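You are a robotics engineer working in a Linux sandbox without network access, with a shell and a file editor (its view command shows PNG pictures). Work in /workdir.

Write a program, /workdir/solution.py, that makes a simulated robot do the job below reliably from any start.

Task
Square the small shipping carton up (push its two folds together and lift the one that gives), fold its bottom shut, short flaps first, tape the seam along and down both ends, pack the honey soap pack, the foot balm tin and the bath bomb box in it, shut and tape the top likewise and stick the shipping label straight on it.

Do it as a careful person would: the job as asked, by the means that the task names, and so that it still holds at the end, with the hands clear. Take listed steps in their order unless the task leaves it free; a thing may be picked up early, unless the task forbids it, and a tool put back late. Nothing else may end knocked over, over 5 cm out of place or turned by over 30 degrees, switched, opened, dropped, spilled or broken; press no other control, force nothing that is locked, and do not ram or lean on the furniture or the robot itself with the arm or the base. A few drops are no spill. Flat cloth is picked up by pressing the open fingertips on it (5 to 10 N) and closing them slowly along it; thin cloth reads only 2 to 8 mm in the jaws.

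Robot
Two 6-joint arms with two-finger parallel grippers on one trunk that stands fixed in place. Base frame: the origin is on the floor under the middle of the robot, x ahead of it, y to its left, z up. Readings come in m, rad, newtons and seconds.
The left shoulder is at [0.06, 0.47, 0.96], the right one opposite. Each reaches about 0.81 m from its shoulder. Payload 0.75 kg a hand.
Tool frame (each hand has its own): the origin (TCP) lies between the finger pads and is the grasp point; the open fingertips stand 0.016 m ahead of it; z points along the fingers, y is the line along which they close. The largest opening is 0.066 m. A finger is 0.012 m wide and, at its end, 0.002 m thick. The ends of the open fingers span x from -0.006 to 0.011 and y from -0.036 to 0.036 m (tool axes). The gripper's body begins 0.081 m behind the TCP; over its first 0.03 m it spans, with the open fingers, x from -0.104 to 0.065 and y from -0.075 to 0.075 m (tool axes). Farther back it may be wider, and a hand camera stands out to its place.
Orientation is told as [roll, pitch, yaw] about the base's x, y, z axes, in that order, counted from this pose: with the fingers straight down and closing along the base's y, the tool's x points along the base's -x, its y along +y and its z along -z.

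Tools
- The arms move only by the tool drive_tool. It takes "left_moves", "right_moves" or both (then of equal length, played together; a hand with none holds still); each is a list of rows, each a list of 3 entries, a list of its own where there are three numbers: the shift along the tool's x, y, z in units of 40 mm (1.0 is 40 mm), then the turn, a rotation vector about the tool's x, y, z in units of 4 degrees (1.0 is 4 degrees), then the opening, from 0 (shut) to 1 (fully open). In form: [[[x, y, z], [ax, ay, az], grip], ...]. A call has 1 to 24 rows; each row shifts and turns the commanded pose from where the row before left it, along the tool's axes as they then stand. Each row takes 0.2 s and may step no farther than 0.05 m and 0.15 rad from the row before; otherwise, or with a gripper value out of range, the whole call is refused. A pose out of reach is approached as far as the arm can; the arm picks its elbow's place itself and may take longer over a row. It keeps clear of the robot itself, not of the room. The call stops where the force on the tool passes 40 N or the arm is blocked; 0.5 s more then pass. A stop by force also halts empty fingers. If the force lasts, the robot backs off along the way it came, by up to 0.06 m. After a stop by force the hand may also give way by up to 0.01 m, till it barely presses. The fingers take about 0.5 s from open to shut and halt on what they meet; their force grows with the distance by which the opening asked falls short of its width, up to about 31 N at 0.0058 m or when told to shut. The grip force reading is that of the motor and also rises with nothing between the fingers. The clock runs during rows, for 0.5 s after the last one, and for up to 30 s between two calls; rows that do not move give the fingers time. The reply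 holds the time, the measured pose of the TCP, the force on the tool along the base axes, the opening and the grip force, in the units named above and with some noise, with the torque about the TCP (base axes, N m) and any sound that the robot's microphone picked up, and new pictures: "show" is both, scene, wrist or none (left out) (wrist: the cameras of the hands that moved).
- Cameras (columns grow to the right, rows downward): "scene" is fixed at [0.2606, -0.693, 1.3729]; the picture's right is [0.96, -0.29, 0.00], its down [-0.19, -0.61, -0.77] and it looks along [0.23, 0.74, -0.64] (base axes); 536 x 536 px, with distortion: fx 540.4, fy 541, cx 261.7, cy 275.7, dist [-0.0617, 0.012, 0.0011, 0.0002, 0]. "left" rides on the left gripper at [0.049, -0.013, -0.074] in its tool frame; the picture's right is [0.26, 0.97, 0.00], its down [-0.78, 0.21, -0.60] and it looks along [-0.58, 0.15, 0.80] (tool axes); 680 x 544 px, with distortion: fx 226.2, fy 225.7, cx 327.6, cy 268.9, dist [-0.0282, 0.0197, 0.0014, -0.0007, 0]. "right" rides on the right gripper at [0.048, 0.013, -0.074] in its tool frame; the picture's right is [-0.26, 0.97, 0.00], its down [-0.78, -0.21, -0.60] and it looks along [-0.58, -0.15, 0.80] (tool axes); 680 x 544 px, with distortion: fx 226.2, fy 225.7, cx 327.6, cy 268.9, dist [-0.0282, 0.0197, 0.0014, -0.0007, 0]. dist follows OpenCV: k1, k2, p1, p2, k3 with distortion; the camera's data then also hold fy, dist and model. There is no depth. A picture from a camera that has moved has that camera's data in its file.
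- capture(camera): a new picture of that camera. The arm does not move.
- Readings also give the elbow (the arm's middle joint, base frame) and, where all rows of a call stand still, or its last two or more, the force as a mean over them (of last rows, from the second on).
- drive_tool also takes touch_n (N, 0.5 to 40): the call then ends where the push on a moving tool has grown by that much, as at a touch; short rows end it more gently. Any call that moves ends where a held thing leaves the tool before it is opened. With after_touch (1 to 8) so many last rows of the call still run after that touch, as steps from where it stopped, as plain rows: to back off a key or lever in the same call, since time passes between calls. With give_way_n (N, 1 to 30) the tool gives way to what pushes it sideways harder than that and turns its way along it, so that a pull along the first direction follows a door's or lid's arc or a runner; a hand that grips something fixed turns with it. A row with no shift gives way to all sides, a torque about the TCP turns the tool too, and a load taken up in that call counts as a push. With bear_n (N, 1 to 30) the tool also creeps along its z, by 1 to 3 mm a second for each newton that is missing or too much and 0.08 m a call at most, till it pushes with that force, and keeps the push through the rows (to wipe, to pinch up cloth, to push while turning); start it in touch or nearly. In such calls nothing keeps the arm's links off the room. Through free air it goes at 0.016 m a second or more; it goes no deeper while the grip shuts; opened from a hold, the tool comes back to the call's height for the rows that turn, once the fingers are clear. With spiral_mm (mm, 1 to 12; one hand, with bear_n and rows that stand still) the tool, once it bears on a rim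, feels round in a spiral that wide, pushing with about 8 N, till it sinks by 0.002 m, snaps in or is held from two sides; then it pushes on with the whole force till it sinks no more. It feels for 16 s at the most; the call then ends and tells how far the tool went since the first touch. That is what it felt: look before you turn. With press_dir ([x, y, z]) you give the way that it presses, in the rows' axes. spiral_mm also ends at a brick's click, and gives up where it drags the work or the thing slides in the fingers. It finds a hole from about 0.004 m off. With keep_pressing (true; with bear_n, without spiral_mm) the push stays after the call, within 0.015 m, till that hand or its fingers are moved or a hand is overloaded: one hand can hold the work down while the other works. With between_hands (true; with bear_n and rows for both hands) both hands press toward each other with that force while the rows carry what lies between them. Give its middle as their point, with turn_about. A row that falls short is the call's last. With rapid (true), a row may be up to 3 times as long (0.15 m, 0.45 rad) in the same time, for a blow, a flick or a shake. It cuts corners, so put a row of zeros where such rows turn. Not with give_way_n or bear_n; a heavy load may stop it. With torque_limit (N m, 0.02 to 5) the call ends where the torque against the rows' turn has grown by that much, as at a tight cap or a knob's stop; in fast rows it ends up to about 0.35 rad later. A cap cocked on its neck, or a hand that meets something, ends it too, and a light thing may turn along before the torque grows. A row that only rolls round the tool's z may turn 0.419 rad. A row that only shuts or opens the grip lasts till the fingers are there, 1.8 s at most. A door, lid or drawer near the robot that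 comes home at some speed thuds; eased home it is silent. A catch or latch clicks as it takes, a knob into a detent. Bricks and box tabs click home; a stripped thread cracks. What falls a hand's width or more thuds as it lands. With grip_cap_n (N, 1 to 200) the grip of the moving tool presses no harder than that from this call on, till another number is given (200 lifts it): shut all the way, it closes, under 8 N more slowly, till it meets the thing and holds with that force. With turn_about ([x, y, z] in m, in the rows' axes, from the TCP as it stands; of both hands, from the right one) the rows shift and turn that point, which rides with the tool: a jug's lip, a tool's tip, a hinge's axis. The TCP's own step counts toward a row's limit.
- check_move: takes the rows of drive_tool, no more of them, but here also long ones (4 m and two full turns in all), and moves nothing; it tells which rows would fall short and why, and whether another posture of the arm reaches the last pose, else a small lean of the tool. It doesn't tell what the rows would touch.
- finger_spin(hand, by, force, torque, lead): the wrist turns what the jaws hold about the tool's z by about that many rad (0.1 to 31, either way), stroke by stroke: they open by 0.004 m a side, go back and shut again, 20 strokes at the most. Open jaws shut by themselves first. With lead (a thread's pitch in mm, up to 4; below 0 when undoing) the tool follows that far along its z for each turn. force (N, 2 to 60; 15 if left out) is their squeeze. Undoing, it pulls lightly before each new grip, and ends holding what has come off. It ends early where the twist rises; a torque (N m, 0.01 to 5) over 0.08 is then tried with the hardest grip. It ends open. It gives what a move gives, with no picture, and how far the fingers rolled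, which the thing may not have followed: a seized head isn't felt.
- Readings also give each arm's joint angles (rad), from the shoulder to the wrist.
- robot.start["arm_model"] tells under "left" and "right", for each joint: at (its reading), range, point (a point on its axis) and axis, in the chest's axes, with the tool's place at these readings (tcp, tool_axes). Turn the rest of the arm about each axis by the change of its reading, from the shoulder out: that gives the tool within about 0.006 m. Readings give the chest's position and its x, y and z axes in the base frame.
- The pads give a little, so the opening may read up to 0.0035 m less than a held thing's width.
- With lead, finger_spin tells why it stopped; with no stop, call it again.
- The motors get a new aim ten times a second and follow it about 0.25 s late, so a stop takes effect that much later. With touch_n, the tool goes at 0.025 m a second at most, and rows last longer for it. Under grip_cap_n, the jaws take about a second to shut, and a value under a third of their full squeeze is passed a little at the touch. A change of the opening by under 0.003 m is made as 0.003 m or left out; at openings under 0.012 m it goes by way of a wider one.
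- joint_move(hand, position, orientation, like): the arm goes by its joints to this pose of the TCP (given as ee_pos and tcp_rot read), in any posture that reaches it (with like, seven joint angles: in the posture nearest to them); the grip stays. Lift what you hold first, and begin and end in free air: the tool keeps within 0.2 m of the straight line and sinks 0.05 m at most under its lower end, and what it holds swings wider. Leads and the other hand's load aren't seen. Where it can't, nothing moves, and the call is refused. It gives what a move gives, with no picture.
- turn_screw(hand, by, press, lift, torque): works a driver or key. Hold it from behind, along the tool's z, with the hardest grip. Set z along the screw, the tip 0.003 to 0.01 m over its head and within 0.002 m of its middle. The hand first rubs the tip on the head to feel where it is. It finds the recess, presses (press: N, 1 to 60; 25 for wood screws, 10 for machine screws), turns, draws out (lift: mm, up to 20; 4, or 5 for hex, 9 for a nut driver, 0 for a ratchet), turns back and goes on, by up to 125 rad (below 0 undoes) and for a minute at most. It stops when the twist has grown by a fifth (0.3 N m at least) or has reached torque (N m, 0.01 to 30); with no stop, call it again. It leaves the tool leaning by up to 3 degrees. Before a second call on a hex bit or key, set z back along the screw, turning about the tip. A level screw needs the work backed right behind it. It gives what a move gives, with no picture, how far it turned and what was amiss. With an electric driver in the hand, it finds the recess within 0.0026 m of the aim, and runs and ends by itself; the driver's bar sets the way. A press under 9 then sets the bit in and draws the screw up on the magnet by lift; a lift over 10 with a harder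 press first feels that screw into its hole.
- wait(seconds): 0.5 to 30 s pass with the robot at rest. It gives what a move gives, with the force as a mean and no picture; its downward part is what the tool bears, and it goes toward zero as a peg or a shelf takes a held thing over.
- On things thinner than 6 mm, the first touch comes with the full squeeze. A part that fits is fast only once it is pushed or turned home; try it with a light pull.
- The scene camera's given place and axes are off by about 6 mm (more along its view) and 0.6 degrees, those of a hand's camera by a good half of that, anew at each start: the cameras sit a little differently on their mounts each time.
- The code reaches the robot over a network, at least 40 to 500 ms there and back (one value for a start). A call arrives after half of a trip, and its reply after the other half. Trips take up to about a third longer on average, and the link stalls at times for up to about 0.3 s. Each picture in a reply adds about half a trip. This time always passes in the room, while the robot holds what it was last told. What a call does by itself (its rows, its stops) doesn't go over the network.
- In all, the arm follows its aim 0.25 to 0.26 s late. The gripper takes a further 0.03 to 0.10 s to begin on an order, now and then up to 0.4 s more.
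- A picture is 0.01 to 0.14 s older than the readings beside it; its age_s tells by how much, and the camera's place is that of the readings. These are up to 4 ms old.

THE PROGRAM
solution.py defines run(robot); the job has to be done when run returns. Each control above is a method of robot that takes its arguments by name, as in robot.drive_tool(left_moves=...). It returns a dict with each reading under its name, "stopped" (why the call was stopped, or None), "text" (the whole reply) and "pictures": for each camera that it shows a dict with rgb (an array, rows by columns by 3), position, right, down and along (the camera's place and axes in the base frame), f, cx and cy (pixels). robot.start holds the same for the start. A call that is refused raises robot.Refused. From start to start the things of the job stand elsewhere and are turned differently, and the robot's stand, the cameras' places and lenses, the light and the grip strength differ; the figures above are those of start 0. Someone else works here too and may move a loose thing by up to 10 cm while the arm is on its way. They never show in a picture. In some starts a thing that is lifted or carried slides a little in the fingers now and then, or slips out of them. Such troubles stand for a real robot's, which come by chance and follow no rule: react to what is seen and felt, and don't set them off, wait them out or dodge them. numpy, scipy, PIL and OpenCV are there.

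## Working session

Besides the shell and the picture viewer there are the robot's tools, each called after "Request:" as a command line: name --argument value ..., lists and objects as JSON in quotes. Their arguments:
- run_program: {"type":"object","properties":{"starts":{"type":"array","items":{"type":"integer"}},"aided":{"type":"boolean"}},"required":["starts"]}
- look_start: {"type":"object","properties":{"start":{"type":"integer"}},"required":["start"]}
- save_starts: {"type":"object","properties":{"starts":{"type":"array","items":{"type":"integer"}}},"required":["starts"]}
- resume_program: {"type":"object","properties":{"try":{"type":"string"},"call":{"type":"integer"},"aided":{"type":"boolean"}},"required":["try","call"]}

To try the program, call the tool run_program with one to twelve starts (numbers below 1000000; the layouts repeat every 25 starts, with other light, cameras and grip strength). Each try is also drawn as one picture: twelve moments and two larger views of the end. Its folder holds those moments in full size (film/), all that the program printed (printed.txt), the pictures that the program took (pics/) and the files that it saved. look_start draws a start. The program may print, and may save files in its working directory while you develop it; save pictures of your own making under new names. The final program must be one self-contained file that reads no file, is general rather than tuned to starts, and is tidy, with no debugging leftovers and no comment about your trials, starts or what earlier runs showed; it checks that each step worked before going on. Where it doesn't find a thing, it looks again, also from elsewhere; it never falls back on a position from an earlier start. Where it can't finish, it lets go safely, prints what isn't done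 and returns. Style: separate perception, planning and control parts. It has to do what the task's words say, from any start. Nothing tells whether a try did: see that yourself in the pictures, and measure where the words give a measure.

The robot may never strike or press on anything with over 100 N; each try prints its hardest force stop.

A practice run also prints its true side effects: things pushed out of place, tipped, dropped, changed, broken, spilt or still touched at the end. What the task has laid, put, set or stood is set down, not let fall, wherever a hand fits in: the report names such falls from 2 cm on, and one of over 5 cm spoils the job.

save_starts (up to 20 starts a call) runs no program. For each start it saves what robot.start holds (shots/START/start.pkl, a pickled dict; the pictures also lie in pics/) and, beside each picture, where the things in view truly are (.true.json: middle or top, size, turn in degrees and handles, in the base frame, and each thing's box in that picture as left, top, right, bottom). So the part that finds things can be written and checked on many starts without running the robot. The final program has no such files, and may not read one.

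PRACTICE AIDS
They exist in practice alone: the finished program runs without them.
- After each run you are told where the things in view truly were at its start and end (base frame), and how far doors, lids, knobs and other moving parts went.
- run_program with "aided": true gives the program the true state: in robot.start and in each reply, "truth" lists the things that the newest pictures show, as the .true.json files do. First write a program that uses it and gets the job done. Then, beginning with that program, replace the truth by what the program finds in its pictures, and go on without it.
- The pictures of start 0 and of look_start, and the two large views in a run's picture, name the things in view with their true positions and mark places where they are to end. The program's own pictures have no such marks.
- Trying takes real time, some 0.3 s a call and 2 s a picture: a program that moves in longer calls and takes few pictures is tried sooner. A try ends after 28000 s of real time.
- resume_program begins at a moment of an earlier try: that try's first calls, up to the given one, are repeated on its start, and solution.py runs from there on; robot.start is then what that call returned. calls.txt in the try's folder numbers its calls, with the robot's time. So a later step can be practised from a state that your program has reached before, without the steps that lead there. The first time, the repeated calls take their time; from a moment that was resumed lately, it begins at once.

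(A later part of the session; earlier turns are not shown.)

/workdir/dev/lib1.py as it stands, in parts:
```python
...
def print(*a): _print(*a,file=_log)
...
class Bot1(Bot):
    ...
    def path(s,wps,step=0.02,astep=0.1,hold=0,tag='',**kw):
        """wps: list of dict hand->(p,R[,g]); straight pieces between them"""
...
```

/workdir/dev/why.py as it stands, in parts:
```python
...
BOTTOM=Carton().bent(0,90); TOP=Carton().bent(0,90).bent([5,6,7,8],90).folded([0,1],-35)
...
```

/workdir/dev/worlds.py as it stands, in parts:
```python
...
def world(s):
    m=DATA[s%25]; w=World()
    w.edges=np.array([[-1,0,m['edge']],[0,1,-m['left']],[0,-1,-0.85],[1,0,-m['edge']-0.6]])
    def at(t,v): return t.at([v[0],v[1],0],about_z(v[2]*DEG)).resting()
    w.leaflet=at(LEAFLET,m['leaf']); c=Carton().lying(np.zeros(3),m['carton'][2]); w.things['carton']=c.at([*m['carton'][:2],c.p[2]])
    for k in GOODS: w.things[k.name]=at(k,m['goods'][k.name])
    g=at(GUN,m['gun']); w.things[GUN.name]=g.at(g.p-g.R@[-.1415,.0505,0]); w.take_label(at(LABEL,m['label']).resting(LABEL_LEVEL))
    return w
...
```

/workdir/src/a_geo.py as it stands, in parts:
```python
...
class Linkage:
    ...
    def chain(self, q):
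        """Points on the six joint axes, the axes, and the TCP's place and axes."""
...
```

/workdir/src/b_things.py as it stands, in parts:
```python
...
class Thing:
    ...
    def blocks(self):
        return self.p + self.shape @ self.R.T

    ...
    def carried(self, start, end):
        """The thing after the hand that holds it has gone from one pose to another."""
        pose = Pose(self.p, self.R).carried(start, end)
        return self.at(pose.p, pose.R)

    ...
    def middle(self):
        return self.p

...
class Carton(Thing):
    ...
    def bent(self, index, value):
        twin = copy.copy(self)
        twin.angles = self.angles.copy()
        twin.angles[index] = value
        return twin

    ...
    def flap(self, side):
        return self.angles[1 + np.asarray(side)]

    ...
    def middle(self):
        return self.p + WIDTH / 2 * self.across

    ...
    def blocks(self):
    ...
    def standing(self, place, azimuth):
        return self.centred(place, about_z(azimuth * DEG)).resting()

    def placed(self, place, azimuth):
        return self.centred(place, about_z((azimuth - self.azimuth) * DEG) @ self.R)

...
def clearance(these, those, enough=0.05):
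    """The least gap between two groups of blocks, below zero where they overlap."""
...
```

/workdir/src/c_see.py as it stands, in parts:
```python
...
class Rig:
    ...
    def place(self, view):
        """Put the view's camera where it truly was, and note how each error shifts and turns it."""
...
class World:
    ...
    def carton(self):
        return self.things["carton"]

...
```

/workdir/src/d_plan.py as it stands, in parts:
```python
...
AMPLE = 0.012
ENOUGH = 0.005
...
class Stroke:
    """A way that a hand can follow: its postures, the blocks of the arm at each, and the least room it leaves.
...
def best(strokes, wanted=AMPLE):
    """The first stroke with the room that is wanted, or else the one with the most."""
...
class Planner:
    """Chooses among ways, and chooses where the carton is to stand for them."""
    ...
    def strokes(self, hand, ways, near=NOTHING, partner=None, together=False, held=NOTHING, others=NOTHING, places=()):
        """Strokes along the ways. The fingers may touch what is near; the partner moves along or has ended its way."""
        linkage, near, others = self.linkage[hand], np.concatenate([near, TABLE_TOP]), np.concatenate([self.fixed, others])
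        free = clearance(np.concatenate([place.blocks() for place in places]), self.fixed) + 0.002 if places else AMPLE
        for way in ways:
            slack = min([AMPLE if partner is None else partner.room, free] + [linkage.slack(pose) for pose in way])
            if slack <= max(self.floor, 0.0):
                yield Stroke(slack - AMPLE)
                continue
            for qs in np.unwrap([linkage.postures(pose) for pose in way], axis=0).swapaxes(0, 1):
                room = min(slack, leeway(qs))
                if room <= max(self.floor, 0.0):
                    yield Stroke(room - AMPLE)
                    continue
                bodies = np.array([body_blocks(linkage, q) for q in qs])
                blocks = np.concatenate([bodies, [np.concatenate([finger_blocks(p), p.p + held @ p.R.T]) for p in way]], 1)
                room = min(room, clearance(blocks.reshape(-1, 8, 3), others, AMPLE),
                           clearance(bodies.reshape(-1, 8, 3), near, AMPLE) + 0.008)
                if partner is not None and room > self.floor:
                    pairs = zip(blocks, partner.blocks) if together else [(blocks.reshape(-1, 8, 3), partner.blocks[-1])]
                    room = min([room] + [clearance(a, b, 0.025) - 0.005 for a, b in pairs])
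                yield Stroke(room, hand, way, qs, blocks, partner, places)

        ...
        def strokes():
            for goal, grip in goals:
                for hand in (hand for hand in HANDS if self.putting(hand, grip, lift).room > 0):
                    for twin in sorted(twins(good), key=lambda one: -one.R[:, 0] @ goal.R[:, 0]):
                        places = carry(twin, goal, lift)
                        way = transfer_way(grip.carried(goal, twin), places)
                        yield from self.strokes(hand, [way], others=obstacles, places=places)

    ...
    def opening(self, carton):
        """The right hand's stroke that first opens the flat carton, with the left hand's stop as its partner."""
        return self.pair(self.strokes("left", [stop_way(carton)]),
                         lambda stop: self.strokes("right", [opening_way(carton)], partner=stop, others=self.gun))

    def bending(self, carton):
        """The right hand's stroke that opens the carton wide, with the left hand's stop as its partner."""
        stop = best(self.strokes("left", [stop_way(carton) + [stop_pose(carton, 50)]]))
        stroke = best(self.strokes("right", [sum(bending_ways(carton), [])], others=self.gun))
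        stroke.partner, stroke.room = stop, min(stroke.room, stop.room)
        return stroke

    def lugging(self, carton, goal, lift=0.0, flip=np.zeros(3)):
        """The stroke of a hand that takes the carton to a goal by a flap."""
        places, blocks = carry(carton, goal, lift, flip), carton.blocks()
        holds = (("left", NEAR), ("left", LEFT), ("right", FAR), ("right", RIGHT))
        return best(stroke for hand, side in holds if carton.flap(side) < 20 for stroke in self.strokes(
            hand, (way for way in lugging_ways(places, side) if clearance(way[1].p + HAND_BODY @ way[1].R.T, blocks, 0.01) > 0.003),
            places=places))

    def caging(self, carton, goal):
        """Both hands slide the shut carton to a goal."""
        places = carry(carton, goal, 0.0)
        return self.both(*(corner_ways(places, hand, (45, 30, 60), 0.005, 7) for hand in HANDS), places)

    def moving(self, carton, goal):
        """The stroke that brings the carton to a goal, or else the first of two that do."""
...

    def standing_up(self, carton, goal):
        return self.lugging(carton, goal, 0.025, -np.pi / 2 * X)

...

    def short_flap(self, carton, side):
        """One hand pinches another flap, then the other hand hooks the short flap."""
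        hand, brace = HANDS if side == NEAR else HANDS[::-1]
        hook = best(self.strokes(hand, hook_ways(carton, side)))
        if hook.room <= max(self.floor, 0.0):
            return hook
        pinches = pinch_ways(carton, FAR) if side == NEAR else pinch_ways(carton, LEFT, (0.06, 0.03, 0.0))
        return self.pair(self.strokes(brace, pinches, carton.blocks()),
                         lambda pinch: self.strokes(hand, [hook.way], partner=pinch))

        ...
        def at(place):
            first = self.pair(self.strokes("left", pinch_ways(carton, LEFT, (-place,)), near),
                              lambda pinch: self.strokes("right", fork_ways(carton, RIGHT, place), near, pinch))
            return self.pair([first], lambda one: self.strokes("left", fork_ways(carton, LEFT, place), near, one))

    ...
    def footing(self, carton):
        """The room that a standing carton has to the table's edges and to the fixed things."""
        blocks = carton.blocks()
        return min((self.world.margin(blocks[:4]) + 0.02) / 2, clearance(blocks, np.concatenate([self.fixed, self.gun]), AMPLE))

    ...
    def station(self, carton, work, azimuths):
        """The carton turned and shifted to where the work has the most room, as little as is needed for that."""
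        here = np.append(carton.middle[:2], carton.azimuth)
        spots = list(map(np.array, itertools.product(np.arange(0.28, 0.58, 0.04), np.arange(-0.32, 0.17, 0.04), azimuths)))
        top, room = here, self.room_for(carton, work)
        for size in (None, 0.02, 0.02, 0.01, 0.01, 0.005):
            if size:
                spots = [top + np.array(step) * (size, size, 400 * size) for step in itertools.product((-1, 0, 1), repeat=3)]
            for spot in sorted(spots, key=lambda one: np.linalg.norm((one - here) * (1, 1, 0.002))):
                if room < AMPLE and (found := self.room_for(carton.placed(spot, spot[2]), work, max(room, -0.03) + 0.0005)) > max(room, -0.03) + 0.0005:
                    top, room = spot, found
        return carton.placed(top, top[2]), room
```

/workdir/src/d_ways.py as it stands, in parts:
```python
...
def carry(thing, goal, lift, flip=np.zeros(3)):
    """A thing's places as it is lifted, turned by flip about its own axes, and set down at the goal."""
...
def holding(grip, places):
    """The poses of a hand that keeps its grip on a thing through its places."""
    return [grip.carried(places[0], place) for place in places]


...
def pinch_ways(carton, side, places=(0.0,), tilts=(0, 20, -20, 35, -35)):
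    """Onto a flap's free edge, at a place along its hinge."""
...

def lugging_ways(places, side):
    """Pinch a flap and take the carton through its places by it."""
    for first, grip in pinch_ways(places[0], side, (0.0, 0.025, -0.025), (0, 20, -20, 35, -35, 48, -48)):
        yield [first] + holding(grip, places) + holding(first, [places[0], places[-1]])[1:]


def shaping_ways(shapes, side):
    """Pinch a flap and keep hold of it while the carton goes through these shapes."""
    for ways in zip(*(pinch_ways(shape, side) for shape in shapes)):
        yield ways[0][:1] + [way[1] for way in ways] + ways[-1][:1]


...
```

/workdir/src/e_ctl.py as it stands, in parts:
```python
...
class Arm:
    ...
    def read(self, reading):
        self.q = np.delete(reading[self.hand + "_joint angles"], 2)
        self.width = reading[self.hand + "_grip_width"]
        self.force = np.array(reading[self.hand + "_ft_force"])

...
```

```bash
cd /workdir; python3 - <<'E'
s=open('src/d_plan.py').read()
old=s[s.index('    def standing_up'):s.index('    def short_flap(self')]
new='''    def standing_up(self, carton, station):
        """The stroke that stands the lying carton up, at its station or else somewhere near."""
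        nearby = (station.placed(carton.middle + (x, y, 0), carton.azimuth + yaw)
                  for yaw, x, y in itertools.product((30, 60, 0, -30), (0, -0.05), (0.05, 0, -0.05)))
        return best((self.lugging(carton, goal, 0.025, -np.pi / 2 * X)
                     for goal in itertools.chain([station], nearby) if self.footing(goal) > 0), ENOUGH)

    def squaring(self, carton):
        yield self.opening(carton)
        yield self.bending(carton.bent(0, 20))
        slid = carton.at(carton.p - 0.03 * carton.R[:, 0])
        yield Stroke(clearance(slid.bent(0, 135).blocks(), self.fixed))

'''
s=s.replace(old,new)
open('src/d_plan.py','w').write(s)
E
cat > /tmp/p1.py <<'E'
import sys; sys.path.insert(0,'/workdir/dev')
from why import *
def f(c,r,t0): return f'{c.middle[0]:.2f} {c.middle[1]:+.2f} {c.azimuth:+4.0f} r{r*1e3:3.0f} {time.time()-t0:2.0f}s'
def one(s):
    w=world(s); P=Planner(w); o=f'{s:2d} e{-w.edges[0,2]*-1:.2f}'
    t0=time.time(); B,room=P.station(BOTTOM.standing(np.array([0.39,-0.06]),-33),P.sealing,(-25,-35,-45))
    c0=w.carton; o+=' | now '+f(c0,0,time.time())[:15]
    t0=time.time(); c,room=P.station(c0,P.squaring,(-110,-100,-90,-80,-70,-60)); o+=' | flat '+f(c,room,t0)
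    for sl in (0,0.04):
        T=c.at(c.p-sl*c.R[:,0]).bent(0,90)
        t0=time.time(); k=P.standing_up(T,B)
        if k.way: o+=' | '+f(k.places[-1],k.room,t0)+f' {k.hand[0]} z{k.way[1].R[:,2].round(1)} {"short" if abs(k.way[1].R[2,1])<0.5 else "long"} lug {P.moving(k.places[-1],B).room*1e3:.0f}'
        else: o+=f' | none {k.room*1e3:.0f}'
    print(o,flush=True)
if __name__=='__main__':
    import multiprocessing as mp
    mp.Pool(2).map(one,[int(a) for a in sys.argv[1:]] or range(25),1)
E
export OMP_NUM_THREADS=1; time timeout 550 python3 /tmp/p1.py | sort -n
```

```text
 0 e0.33 | now 0.48 -0.14  -96 | flat 0.48 -0.12 -100 r 12  0s | 0.44 +0.00  -70 r 12  0s l z[ 0.9 -0.2 -0.3] short lug 12 | 0.45 +0.04  -70 r 12  0s l z[ 0.9 -0.2 -0.3] short lug 12
 1 e0.28 | now 0.45 -0.30 -107 | flat 0.44 -0.20  -80 r 12  0s | 0.44 -0.04  -35 r 12  0s l z[ 0.8 -0.6  0. ] long lug 12 | 0.44 -0.04  -35 r  8  0s l z[ 0.7  0.1 -0.7] short lug 12
 2 e0.27 | now 0.44 -0.22  -90 | flat 0.44 -0.16  -80 r 12  0s | 0.44 -0.04  -35 r 12  0s l z[ 0.8 -0.6  0. ] long lug 12 | 0.44 -0.04  -35 r  9  0s l z[ 0.7  0.1 -0.7] short lug 12
 3 e0.28 | now 0.49 -0.24  -86 | flat 0.48 -0.16  -80 r 12  0s | 0.44 -0.04  -35 r 12  0s l z[ 0.8 -0.6  0. ] long lug 12 | 0.44 -0.04  -35 r 12  0s l z[ 0.7  0.1 -0.7] short lug 12
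 4 e0.34 | now 0.45 -0.25  -83 | flat 0.42 -0.26  -82 r 12  1s | none -16 | none -16
 5 e0.23 | now 0.39 -0.32 -110 | flat 0.36 -0.28  -90 r 12  0s | 0.36 -0.26  -60 r-12  2s r z[ 0.8  0.  -0.6] short lug 12 | 0.31 -0.12  -90 r  8  1s r z[ 0.7  0.  -0.7] short lug 12
 6 e0.27 | now 0.42 -0.32  -65 | flat 0.40 -0.24  -90 r 12  0s | 0.40 -0.12 -120 r 10  1s r z[ 0.7  0.  -0.7] short lug 12 | 0.44 -0.04  -35 r  9  0s l z[ 0.7  0.  -0.7] short lug 12
 7 e0.27 | now 0.40 -0.31  -84 | flat 0.36 -0.20  -90 r 12  0s | 0.44 -0.04  -35 r 10  0s l z[ 0.7  0.  -0.7] short lug 12 | 0.44 -0.04  -35 r 10  0s l z[ 0.7  0.  -0.7] short lug 12
 8 e0.29 | now 0.43 -0.29  -99 | flat 0.40 -0.28  -80 r 12  0s | none -12 | 0.38 -0.17  -80 r-10  1s r z[ 0.8  0.1 -0.6] short lug 12
 9 e0.33 | now 0.48 -0.23 -112 | flat 0.44 -0.16  -80 r 12  0s | 0.43 -0.14  -80 r  6  1s r z[ 0.9  0.2 -0.3] short lug 12 | 0.42 -0.10  -80 r  4  1s r z[ 0.9  0.2 -0.3] short lug 12
10 e0.18 | now 0.37 -0.28  -77 | flat 0.32 -0.16  -90 r 10  1s | none -17 | none -14
11 e0.20 | now 0.34 -0.21  -69 | flat 0.32 -0.20  -90 r 12  0s | 0.39 -0.06  -33 r -5  1s l z[ 0.7  0.  -0.7] short lug 12 | 0.39 -0.06  -33 r -5  1s l z[ 0.7  0.  -0.7] short lug 12
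12 e0.29 | now 0.44 -0.22  -90 | flat 0.40 -0.24  -90 r 12  0s | 0.40 -0.12 -120 r 10  1s r z[ 0.7  0.  -0.7] short lug 12 | 0.44 -0.04  -35 r  9  0s l z[ 0.7  0.  -0.7] short lug 12
13 e0.27 | now 0.42 -0.23 -101 | flat 0.40 -0.20 -100 r 12  0s | 0.44 -0.04  -35 r 12  0s l z[ 0.5 -0.8  0. ] long lug 12 | 0.44 -0.04  -35 r 12  0s l z[ 0.7 -0.1 -0.7] short lug 12
14 e0.23 | now 0.33 -0.25  -91 | flat 0.32 -0.20  -90 r 12  0s | 0.39 -0.06  -33 r -5  1s l z[ 0.7  0.  -0.7] short lug 12 | 0.39 -0.06  -33 r -5  1s l z[ 0.7  0.  -0.7] short lug 12
15 e0.29 | now 0.50 -0.23  -95 | flat 0.44 -0.16  -80 r 12  0s | 0.44 -0.04  -35 r 12  0s l z[ 0.8 -0.6  0. ] long lug 12 | 0.44 -0.04  -35 r  9  0s l z[ 0.7  0.1 -0.7] short lug 12
16 e0.28 | now 0.40 -0.25  -75 | flat 0.40 -0.20 -100 r 12  0s | 0.44 -0.04  -35 r 12  0s l z[ 0.5 -0.8  0. ] long lug 12 | 0.44 -0.04  -35 r 12  0s l z[ 0.7 -0.1 -0.7] short lug 12
17 e0.24 | now 0.36 -0.15 -105 | flat 0.36 -0.20 -100 r 12  0s | 0.39 -0.06  -33 r 10  0s l z[ 0.7 -0.1 -0.7] short lug 12 | 0.39 -0.06  -33 r 10  0s l z[ 0.7 -0.1 -0.7] short lug 12
18 e0.28 | now 0.52 -0.30  -23 | flat 0.44 -0.24  -70 r 12  0s | 0.41 -0.12  -40 r  3  2s l z[ 0.9 -0.5  0. ] long lug 12 | 0.40 -0.13  -40 r-11  1s l z[ 0.9 -0.5  0. ] long lug 12
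19 e0.23 | now 0.40 -0.23 -103 | flat 0.32 -0.24  -90 r 12  0s | 0.39 -0.06  -33 r -5  0s l z[ 0.7  0.  -0.7] short lug 12 | 0.39 -0.06  -33 r -5  1s l z[ 0.7  0.  -0.7] short lug 12
20 e0.34 | now 0.48 -0.21  -91 | flat 0.48 -0.20  -90 r 12  0s | 0.48 -0.08  -30 r 12  0s l z[ 0.7 -0.7  0. ] long lug 12 | 0.48 -0.04  -30 r 12  0s l z[ 0.8 -0.6  0. ] long lug 12
21 e0.37 | now 0.51 -0.16  -72 | flat 0.52 -0.16  -80 r 12  0s | 0.51 -0.04  -20 r 12  0s l z[ 0.8 -0.6  0. ] long lug 12 | 0.50 +0.00  -50 r 11  0s l z[ 0.8  0.1 -0.6] short lug 12
22 e0.19 | now 0.38 -0.32  -73 | flat 0.32 -0.28  -90 r 12  0s | 0.32 -0.16  -90 r-12  1s r z[ 0.8  0.  -0.6] short lug 12 | 0.32 -0.12  -90 r -5  1s r z[ 0.7  0.  -0.7] short lug 12
23 e0.19 | now 0.29 -0.34  -90 | flat 0.32 -0.20  -90 r 12  0s | 0.32 -0.08  -90 r -5  1s r z[ 0.7  0.  -0.7] short lug 12 | 0.32 -0.09  -90 r -5  1s r z[ 0.7  0.  -0.7] short lug 12
24 e0.34 | now 0.49 -0.17  -90 | flat 0.48 -0.16  -80 r 12  0s | 0.47 -0.04  -50 r  6  0s l z[ 0.8  0.1 -0.6] short lug 12 | 0.46 +0.00  -50 r 12  0s l z[ 0.7  0.1 -0.7] short lug 12
real	0m20.672s
user	0m39.678s
sys	0m0.130s
```

```bash
cd /workdir; python3 - <<'E'
s=open('src/d_ways.py').read()
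old=s[s.index('def lugging_ways'):s.index('def shaping_ways')]
new='''def lugging_way(pinch, places):
    """Pinch a flap and take the carton through its places by it."""
    return pinch[:1] + holding(pinch[1], places) + [pinch[0].carried(places[0], places[-1])]


'''
s=s.replace(old,new)
open('src/d_ways.py','w').write(s)
s=open('src/d_plan.py').read()
old=s[s.index('    def lugging'):s.index('    def caging')]
new='''    def lugging(self, carton, *goals, lift=0.0, flip=np.zeros(3)):
        """The stroke of a hand that takes the carton by a flap to the first of the goals that it can."""
        blocks, pinches = carton.blocks(), []
        for hand, side in (("left", NEAR), ("right", FAR), ("left", LEFT), ("right", RIGHT)):
            for way in pinch_ways(carton, side, (0.0, 0.025, -0.025), (0, 20, -20, 35, -35, 48, -48)):
                if (abs(carton.flap(side)) < 20 and best(self.strokes(hand, [way])).room > max(self.floor, 0.0)
                        and clearance(way[1].p + HAND_BODY @ way[1].R.T, blocks, 0.01) > 0.003):
                    pinches.append((hand, way))
        return best((stroke for goal in goals if pinches for places in [carry(carton, goal, lift, flip)] for hand, way in pinches
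                     for stroke in self.strokes(hand, [lugging_way(way, places)], places=places)), 0.008)

'''
s=s.replace(old,new)
old=s[s.index('        return best((self.lugging(carton, goal, 0.025'):s.index('    def squaring')]
s=s.replace(old,'''        goals = [goal for goal in (station, *nearby) if self.footing(goal) > 0]
        return self.lugging(carton, *goals, lift=0.025, flip=-np.pi / 2 * X)

''')
s=s.replace('''    def squaring(self, carton):''','''    def squaring(self, carton, station):''')
s=s.replace('''        yield Stroke(clearance(slid.bent(0, 135).blocks(), self.fixed))
''','''        yield Stroke(clearance(slid.bent(0, 135).blocks(), self.fixed))
        yield self.standing_up(slid.bent(0, 90), station)
        yield self.standing_up(carton.bent(0, 90), station)
''')
s=s.replace("        free = clearance(np.concatenate([place.blocks() for place in places]), self.fixed) + 0.002 if places else AMPLE\n        for way in ways:\n","        for way in ways:\n")
s=s.replace("partner.room, free]","partner.room]")
s=s.replace('''                if partner is not None and room > self.floor:''','''                if places and room > self.floor:
                    room = min(room, clearance(np.concatenate([place.blocks() for place in places]), self.fixed, AMPLE) + 0.002)
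                if partner is not None and room > self.floor:''')
s=s.replace('''                if room < AMPLE and (found''','''                if room < 0.008 and (found''')
open('src/d_plan.py','w').write(s)
E
sed -i 's/P.station(c0,P.squaring,/P.station(c0,lambda c:P.squaring(c,B),/' /tmp/p1.py
export OMP_NUM_THREADS=1; time timeout 570 python3 /tmp/p1.py | sort -n
```

```text
 0 e0.33 | now 0.48 -0.14  -96 | flat 0.48 -0.12 -100 r 12  1s | 0.44 +0.00  -70 r 12  0s l z[ 0.9 -0.2 -0.3] short lug 12 | 0.45 +0.04  -70 r 12  0s l z[ 0.9 -0.2 -0.3] short lug 12
 1 e0.28 | now 0.45 -0.30 -107 | flat 0.40 -0.20  -80 r 10  3s | 0.39 -0.08 -110 r 10  0s r z[ 0.7  0.1 -0.7] short lug 12 | 0.44 -0.04  -35 r 10  0s l z[ 0.7  0.1 -0.7] short lug 12
 2 e0.27 | now 0.44 -0.22  -90 | flat 0.44 -0.16  -80 r 10  2s | 0.40 -0.08  -45 r 10  0s l z[ 0.7  0.1 -0.7] short lug 11 | 0.40 -0.08  -45 r  9  0s l z[ 0.7  0.1 -0.7] short lug 11
 3 e0.28 | now 0.49 -0.24  -86 | flat 0.44 -0.20  -90 r 10  2s | 0.44 -0.04  -35 r 10  0s l z[ 0.8 -0.6  0. ] long lug 12 | 0.44 -0.04  -35 r 12  0s l z[ 0.8 -0.  -0.6] short lug 12
 4 e0.34 | now 0.45 -0.25  -83 | flat 0.45 -0.26  -85 r  6  7s | 0.44 -0.14 -115 r 12  0s r z[ 0.7  0.1 -0.7] short lug 12 | 0.44 -0.10 -115 r 12  0s r z[ 0.8  0.1 -0.6] short lug 12
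 5 e0.23 | now 0.39 -0.32 -110 | flat 0.36 -0.24  -90 r  9  3s | 0.31 -0.17  -90 r  9  0s r z[ 0.7  0.  -0.7] short lug 12 | 0.39 -0.06  -33 r 10  0s l z[ 0.7  0.  -0.7] short lug 12
 6 e0.27 | now 0.42 -0.32  -65 | flat 0.40 -0.24  -90 r 10  3s | 0.40 -0.12 -120 r 10  0s r z[ 0.7  0.  -0.7] short lug 12 | 0.40 -0.08 -120 r 10  0s r z[ 0.7  0.  -0.7] short lug 12
 7 e0.27 | now 0.40 -0.31  -84 | flat 0.36 -0.20  -90 r 10  4s | 0.40 -0.08  -45 r 10  0s l z[ 0.7  0.  -0.7] short lug 11 | 0.40 -0.08  -45 r 10  0s l z[ 0.7  0.  -0.7] short lug 11
 8 e0.29 | now 0.43 -0.29  -99 | flat 0.40 -0.28  -90 r  8  1s | 0.40 -0.16 -120 r 10  0s r z[ 0.7  0.  -0.7] short lug 12 | 0.40 -0.12 -120 r 10  0s r z[ 0.7  0.  -0.7] short lug 12
 9 e0.33 | now 0.48 -0.23 -112 | flat 0.44 -0.16  -80 r  9  3s | 0.43 -0.09 -110 r 12  0s r z[ 0.8  0.1 -0.6] short lug 12 | 0.42 -0.10  -80 r  4  0s r z[ 0.9  0.2 -0.3] short lug 12
10 e0.18 | now 0.37 -0.28  -77 | flat 0.36 -0.23  -80 r  7  6s | 0.35 -0.11 -110 r  9  0s r z[ 0.7  0.1 -0.7] short lug 9 | 0.34 -0.12 -110 r  3  0s r z[ 0.7  0.1 -0.7] short lug 9
11 e0.20 | now 0.34 -0.21  -69 | flat 0.36 -0.24  -90 r  9  2s | 0.31 -0.17  -90 r  9  0s r z[ 0.7  0.  -0.7] short lug 12 | 0.39 -0.06  -33 r 10  0s l z[ 0.7  0.  -0.7] short lug 12
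12 e0.29 | now 0.44 -0.22  -90 | flat 0.40 -0.24  -90 r 10  2s | 0.40 -0.12 -120 r 10  0s r z[ 0.7  0.  -0.7] short lug 12 | 0.44 -0.04  -35 r  9  0s l z[ 0.7  0.  -0.7] short lug 12
13 e0.27 | now 0.42 -0.23 -101 | flat 0.40 -0.24  -90 r 10  1s | 0.40 -0.12 -120 r 10  0s r z[ 0.7  0.  -0.7] short lug 12 | 0.40 -0.08 -120 r 10  0s r z[ 0.7  0.  -0.7] short lug 12
14 e0.23 | now 0.33 -0.25  -91 | flat 0.36 -0.20  -90 r 10  2s | 0.39 -0.06  -33 r 10  0s l z[ 0.7  0.  -0.7] short lug 12 | 0.39 -0.06  -33 r 10  0s l z[ 0.7  0.  -0.7] short lug 12
15 e0.29 | now 0.50 -0.23  -95 | flat 0.48 -0.16  -70 r  9  2s | 0.44 -0.04  -35 r 10  0s l z[ 1.  -0.3  0. ] long lug 12 | 0.44 -0.04  -35 r 10  0s l z[ 0.6  0.2 -0.7] short lug 12
16 e0.28 | now 0.40 -0.25  -75 | flat 0.40 -0.20 -100 r  9  3s | 0.44 -0.04  -35 r 10  0s l z[ 0.7 -0.7  0. ] long lug 12 | 0.44 -0.04  -35 r  9  0s l z[ 0.9 -0.2 -0.3] short lug 12
17 e0.24 | now 0.36 -0.15 -105 | flat 0.36 -0.20 -100 r 10  1s | 0.39 -0.06  -33 r 10  0s l z[ 0.7 -0.1 -0.7] short lug 12 | 0.39 -0.06  -33 r 10  0s l z[ 0.7 -0.1 -0.7] short lug 12
18 e0.28 | now 0.52 -0.30  -23 | flat 0.40 -0.20  -80 r 10  6s | 0.39 -0.18 -110 r 10  0s r z[ 0.7  0.1 -0.7] short lug 12 | 0.38 -0.04 -110 r 10  0s r z[ 0.7  0.1 -0.7] short lug 12
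19 e0.23 | now 0.40 -0.23 -103 | flat 0.36 -0.20  -88 r 10  6s | 0.39 -0.06  -33 r 10  0s l z[ 0.7  0.  -0.7] short lug 12 | 0.39 -0.06  -33 r 10  0s l z[ 0.7  0.  -0.7] short lug 12
20 e0.34 | now 0.48 -0.21  -91 | flat 0.48 -0.20  -90 r 12  1s | 0.48 -0.08  -30 r 12  0s l z[ 0.7 -0.7  0. ] long lug 12 | 0.48 -0.04  -30 r 12  0s l z[ 0.8 -0.6  0. ] long lug 12
21 e0.37 | now 0.51 -0.16  -72 | flat 0.52 -0.16  -80 r 12  1s | 0.51 -0.04  -20 r 12  0s l z[ 0.8 -0.6  0. ] long lug 12 | 0.50 +0.00  -50 r  8  0s l z[ 0.9  0.2 -0.3] short lug 12
22 e0.19 | now 0.38 -0.32  -73 | flat 0.37 -0.23  -80 r  9  9s | 0.36 -0.16 -110 r 10  0s r z[ 0.7  0.1 -0.7] short lug 12 | 0.35 -0.17 -110 r 10  0s r z[ 0.7  0.1 -0.7] short lug 12
23 e0.19 | now 0.29 -0.34  -90 | flat 0.33 +0.02  -98 r  8 10s | 0.35 +0.15  -68 r 10  0s l z[ 0.7 -0.1 -0.7] short lug 7 | 0.35 +0.19  -68 r 10  0s l z[ 0.7 -0.1 -0.7] short lug 4
24 e0.34 | now 0.49 -0.17  -90 | flat 0.48 -0.16  -80 r 10  1s | 0.47 -0.04  -20 r 10  0s l z[ 0.9 -0.4  0. ] long lug 11 | 0.46 +0.00  -50 r 10  0s l z[ 0.9  0.2 -0.3] short lug 12
real	0m53.912s
user	1m41.715s
sys	0m0.082s
```

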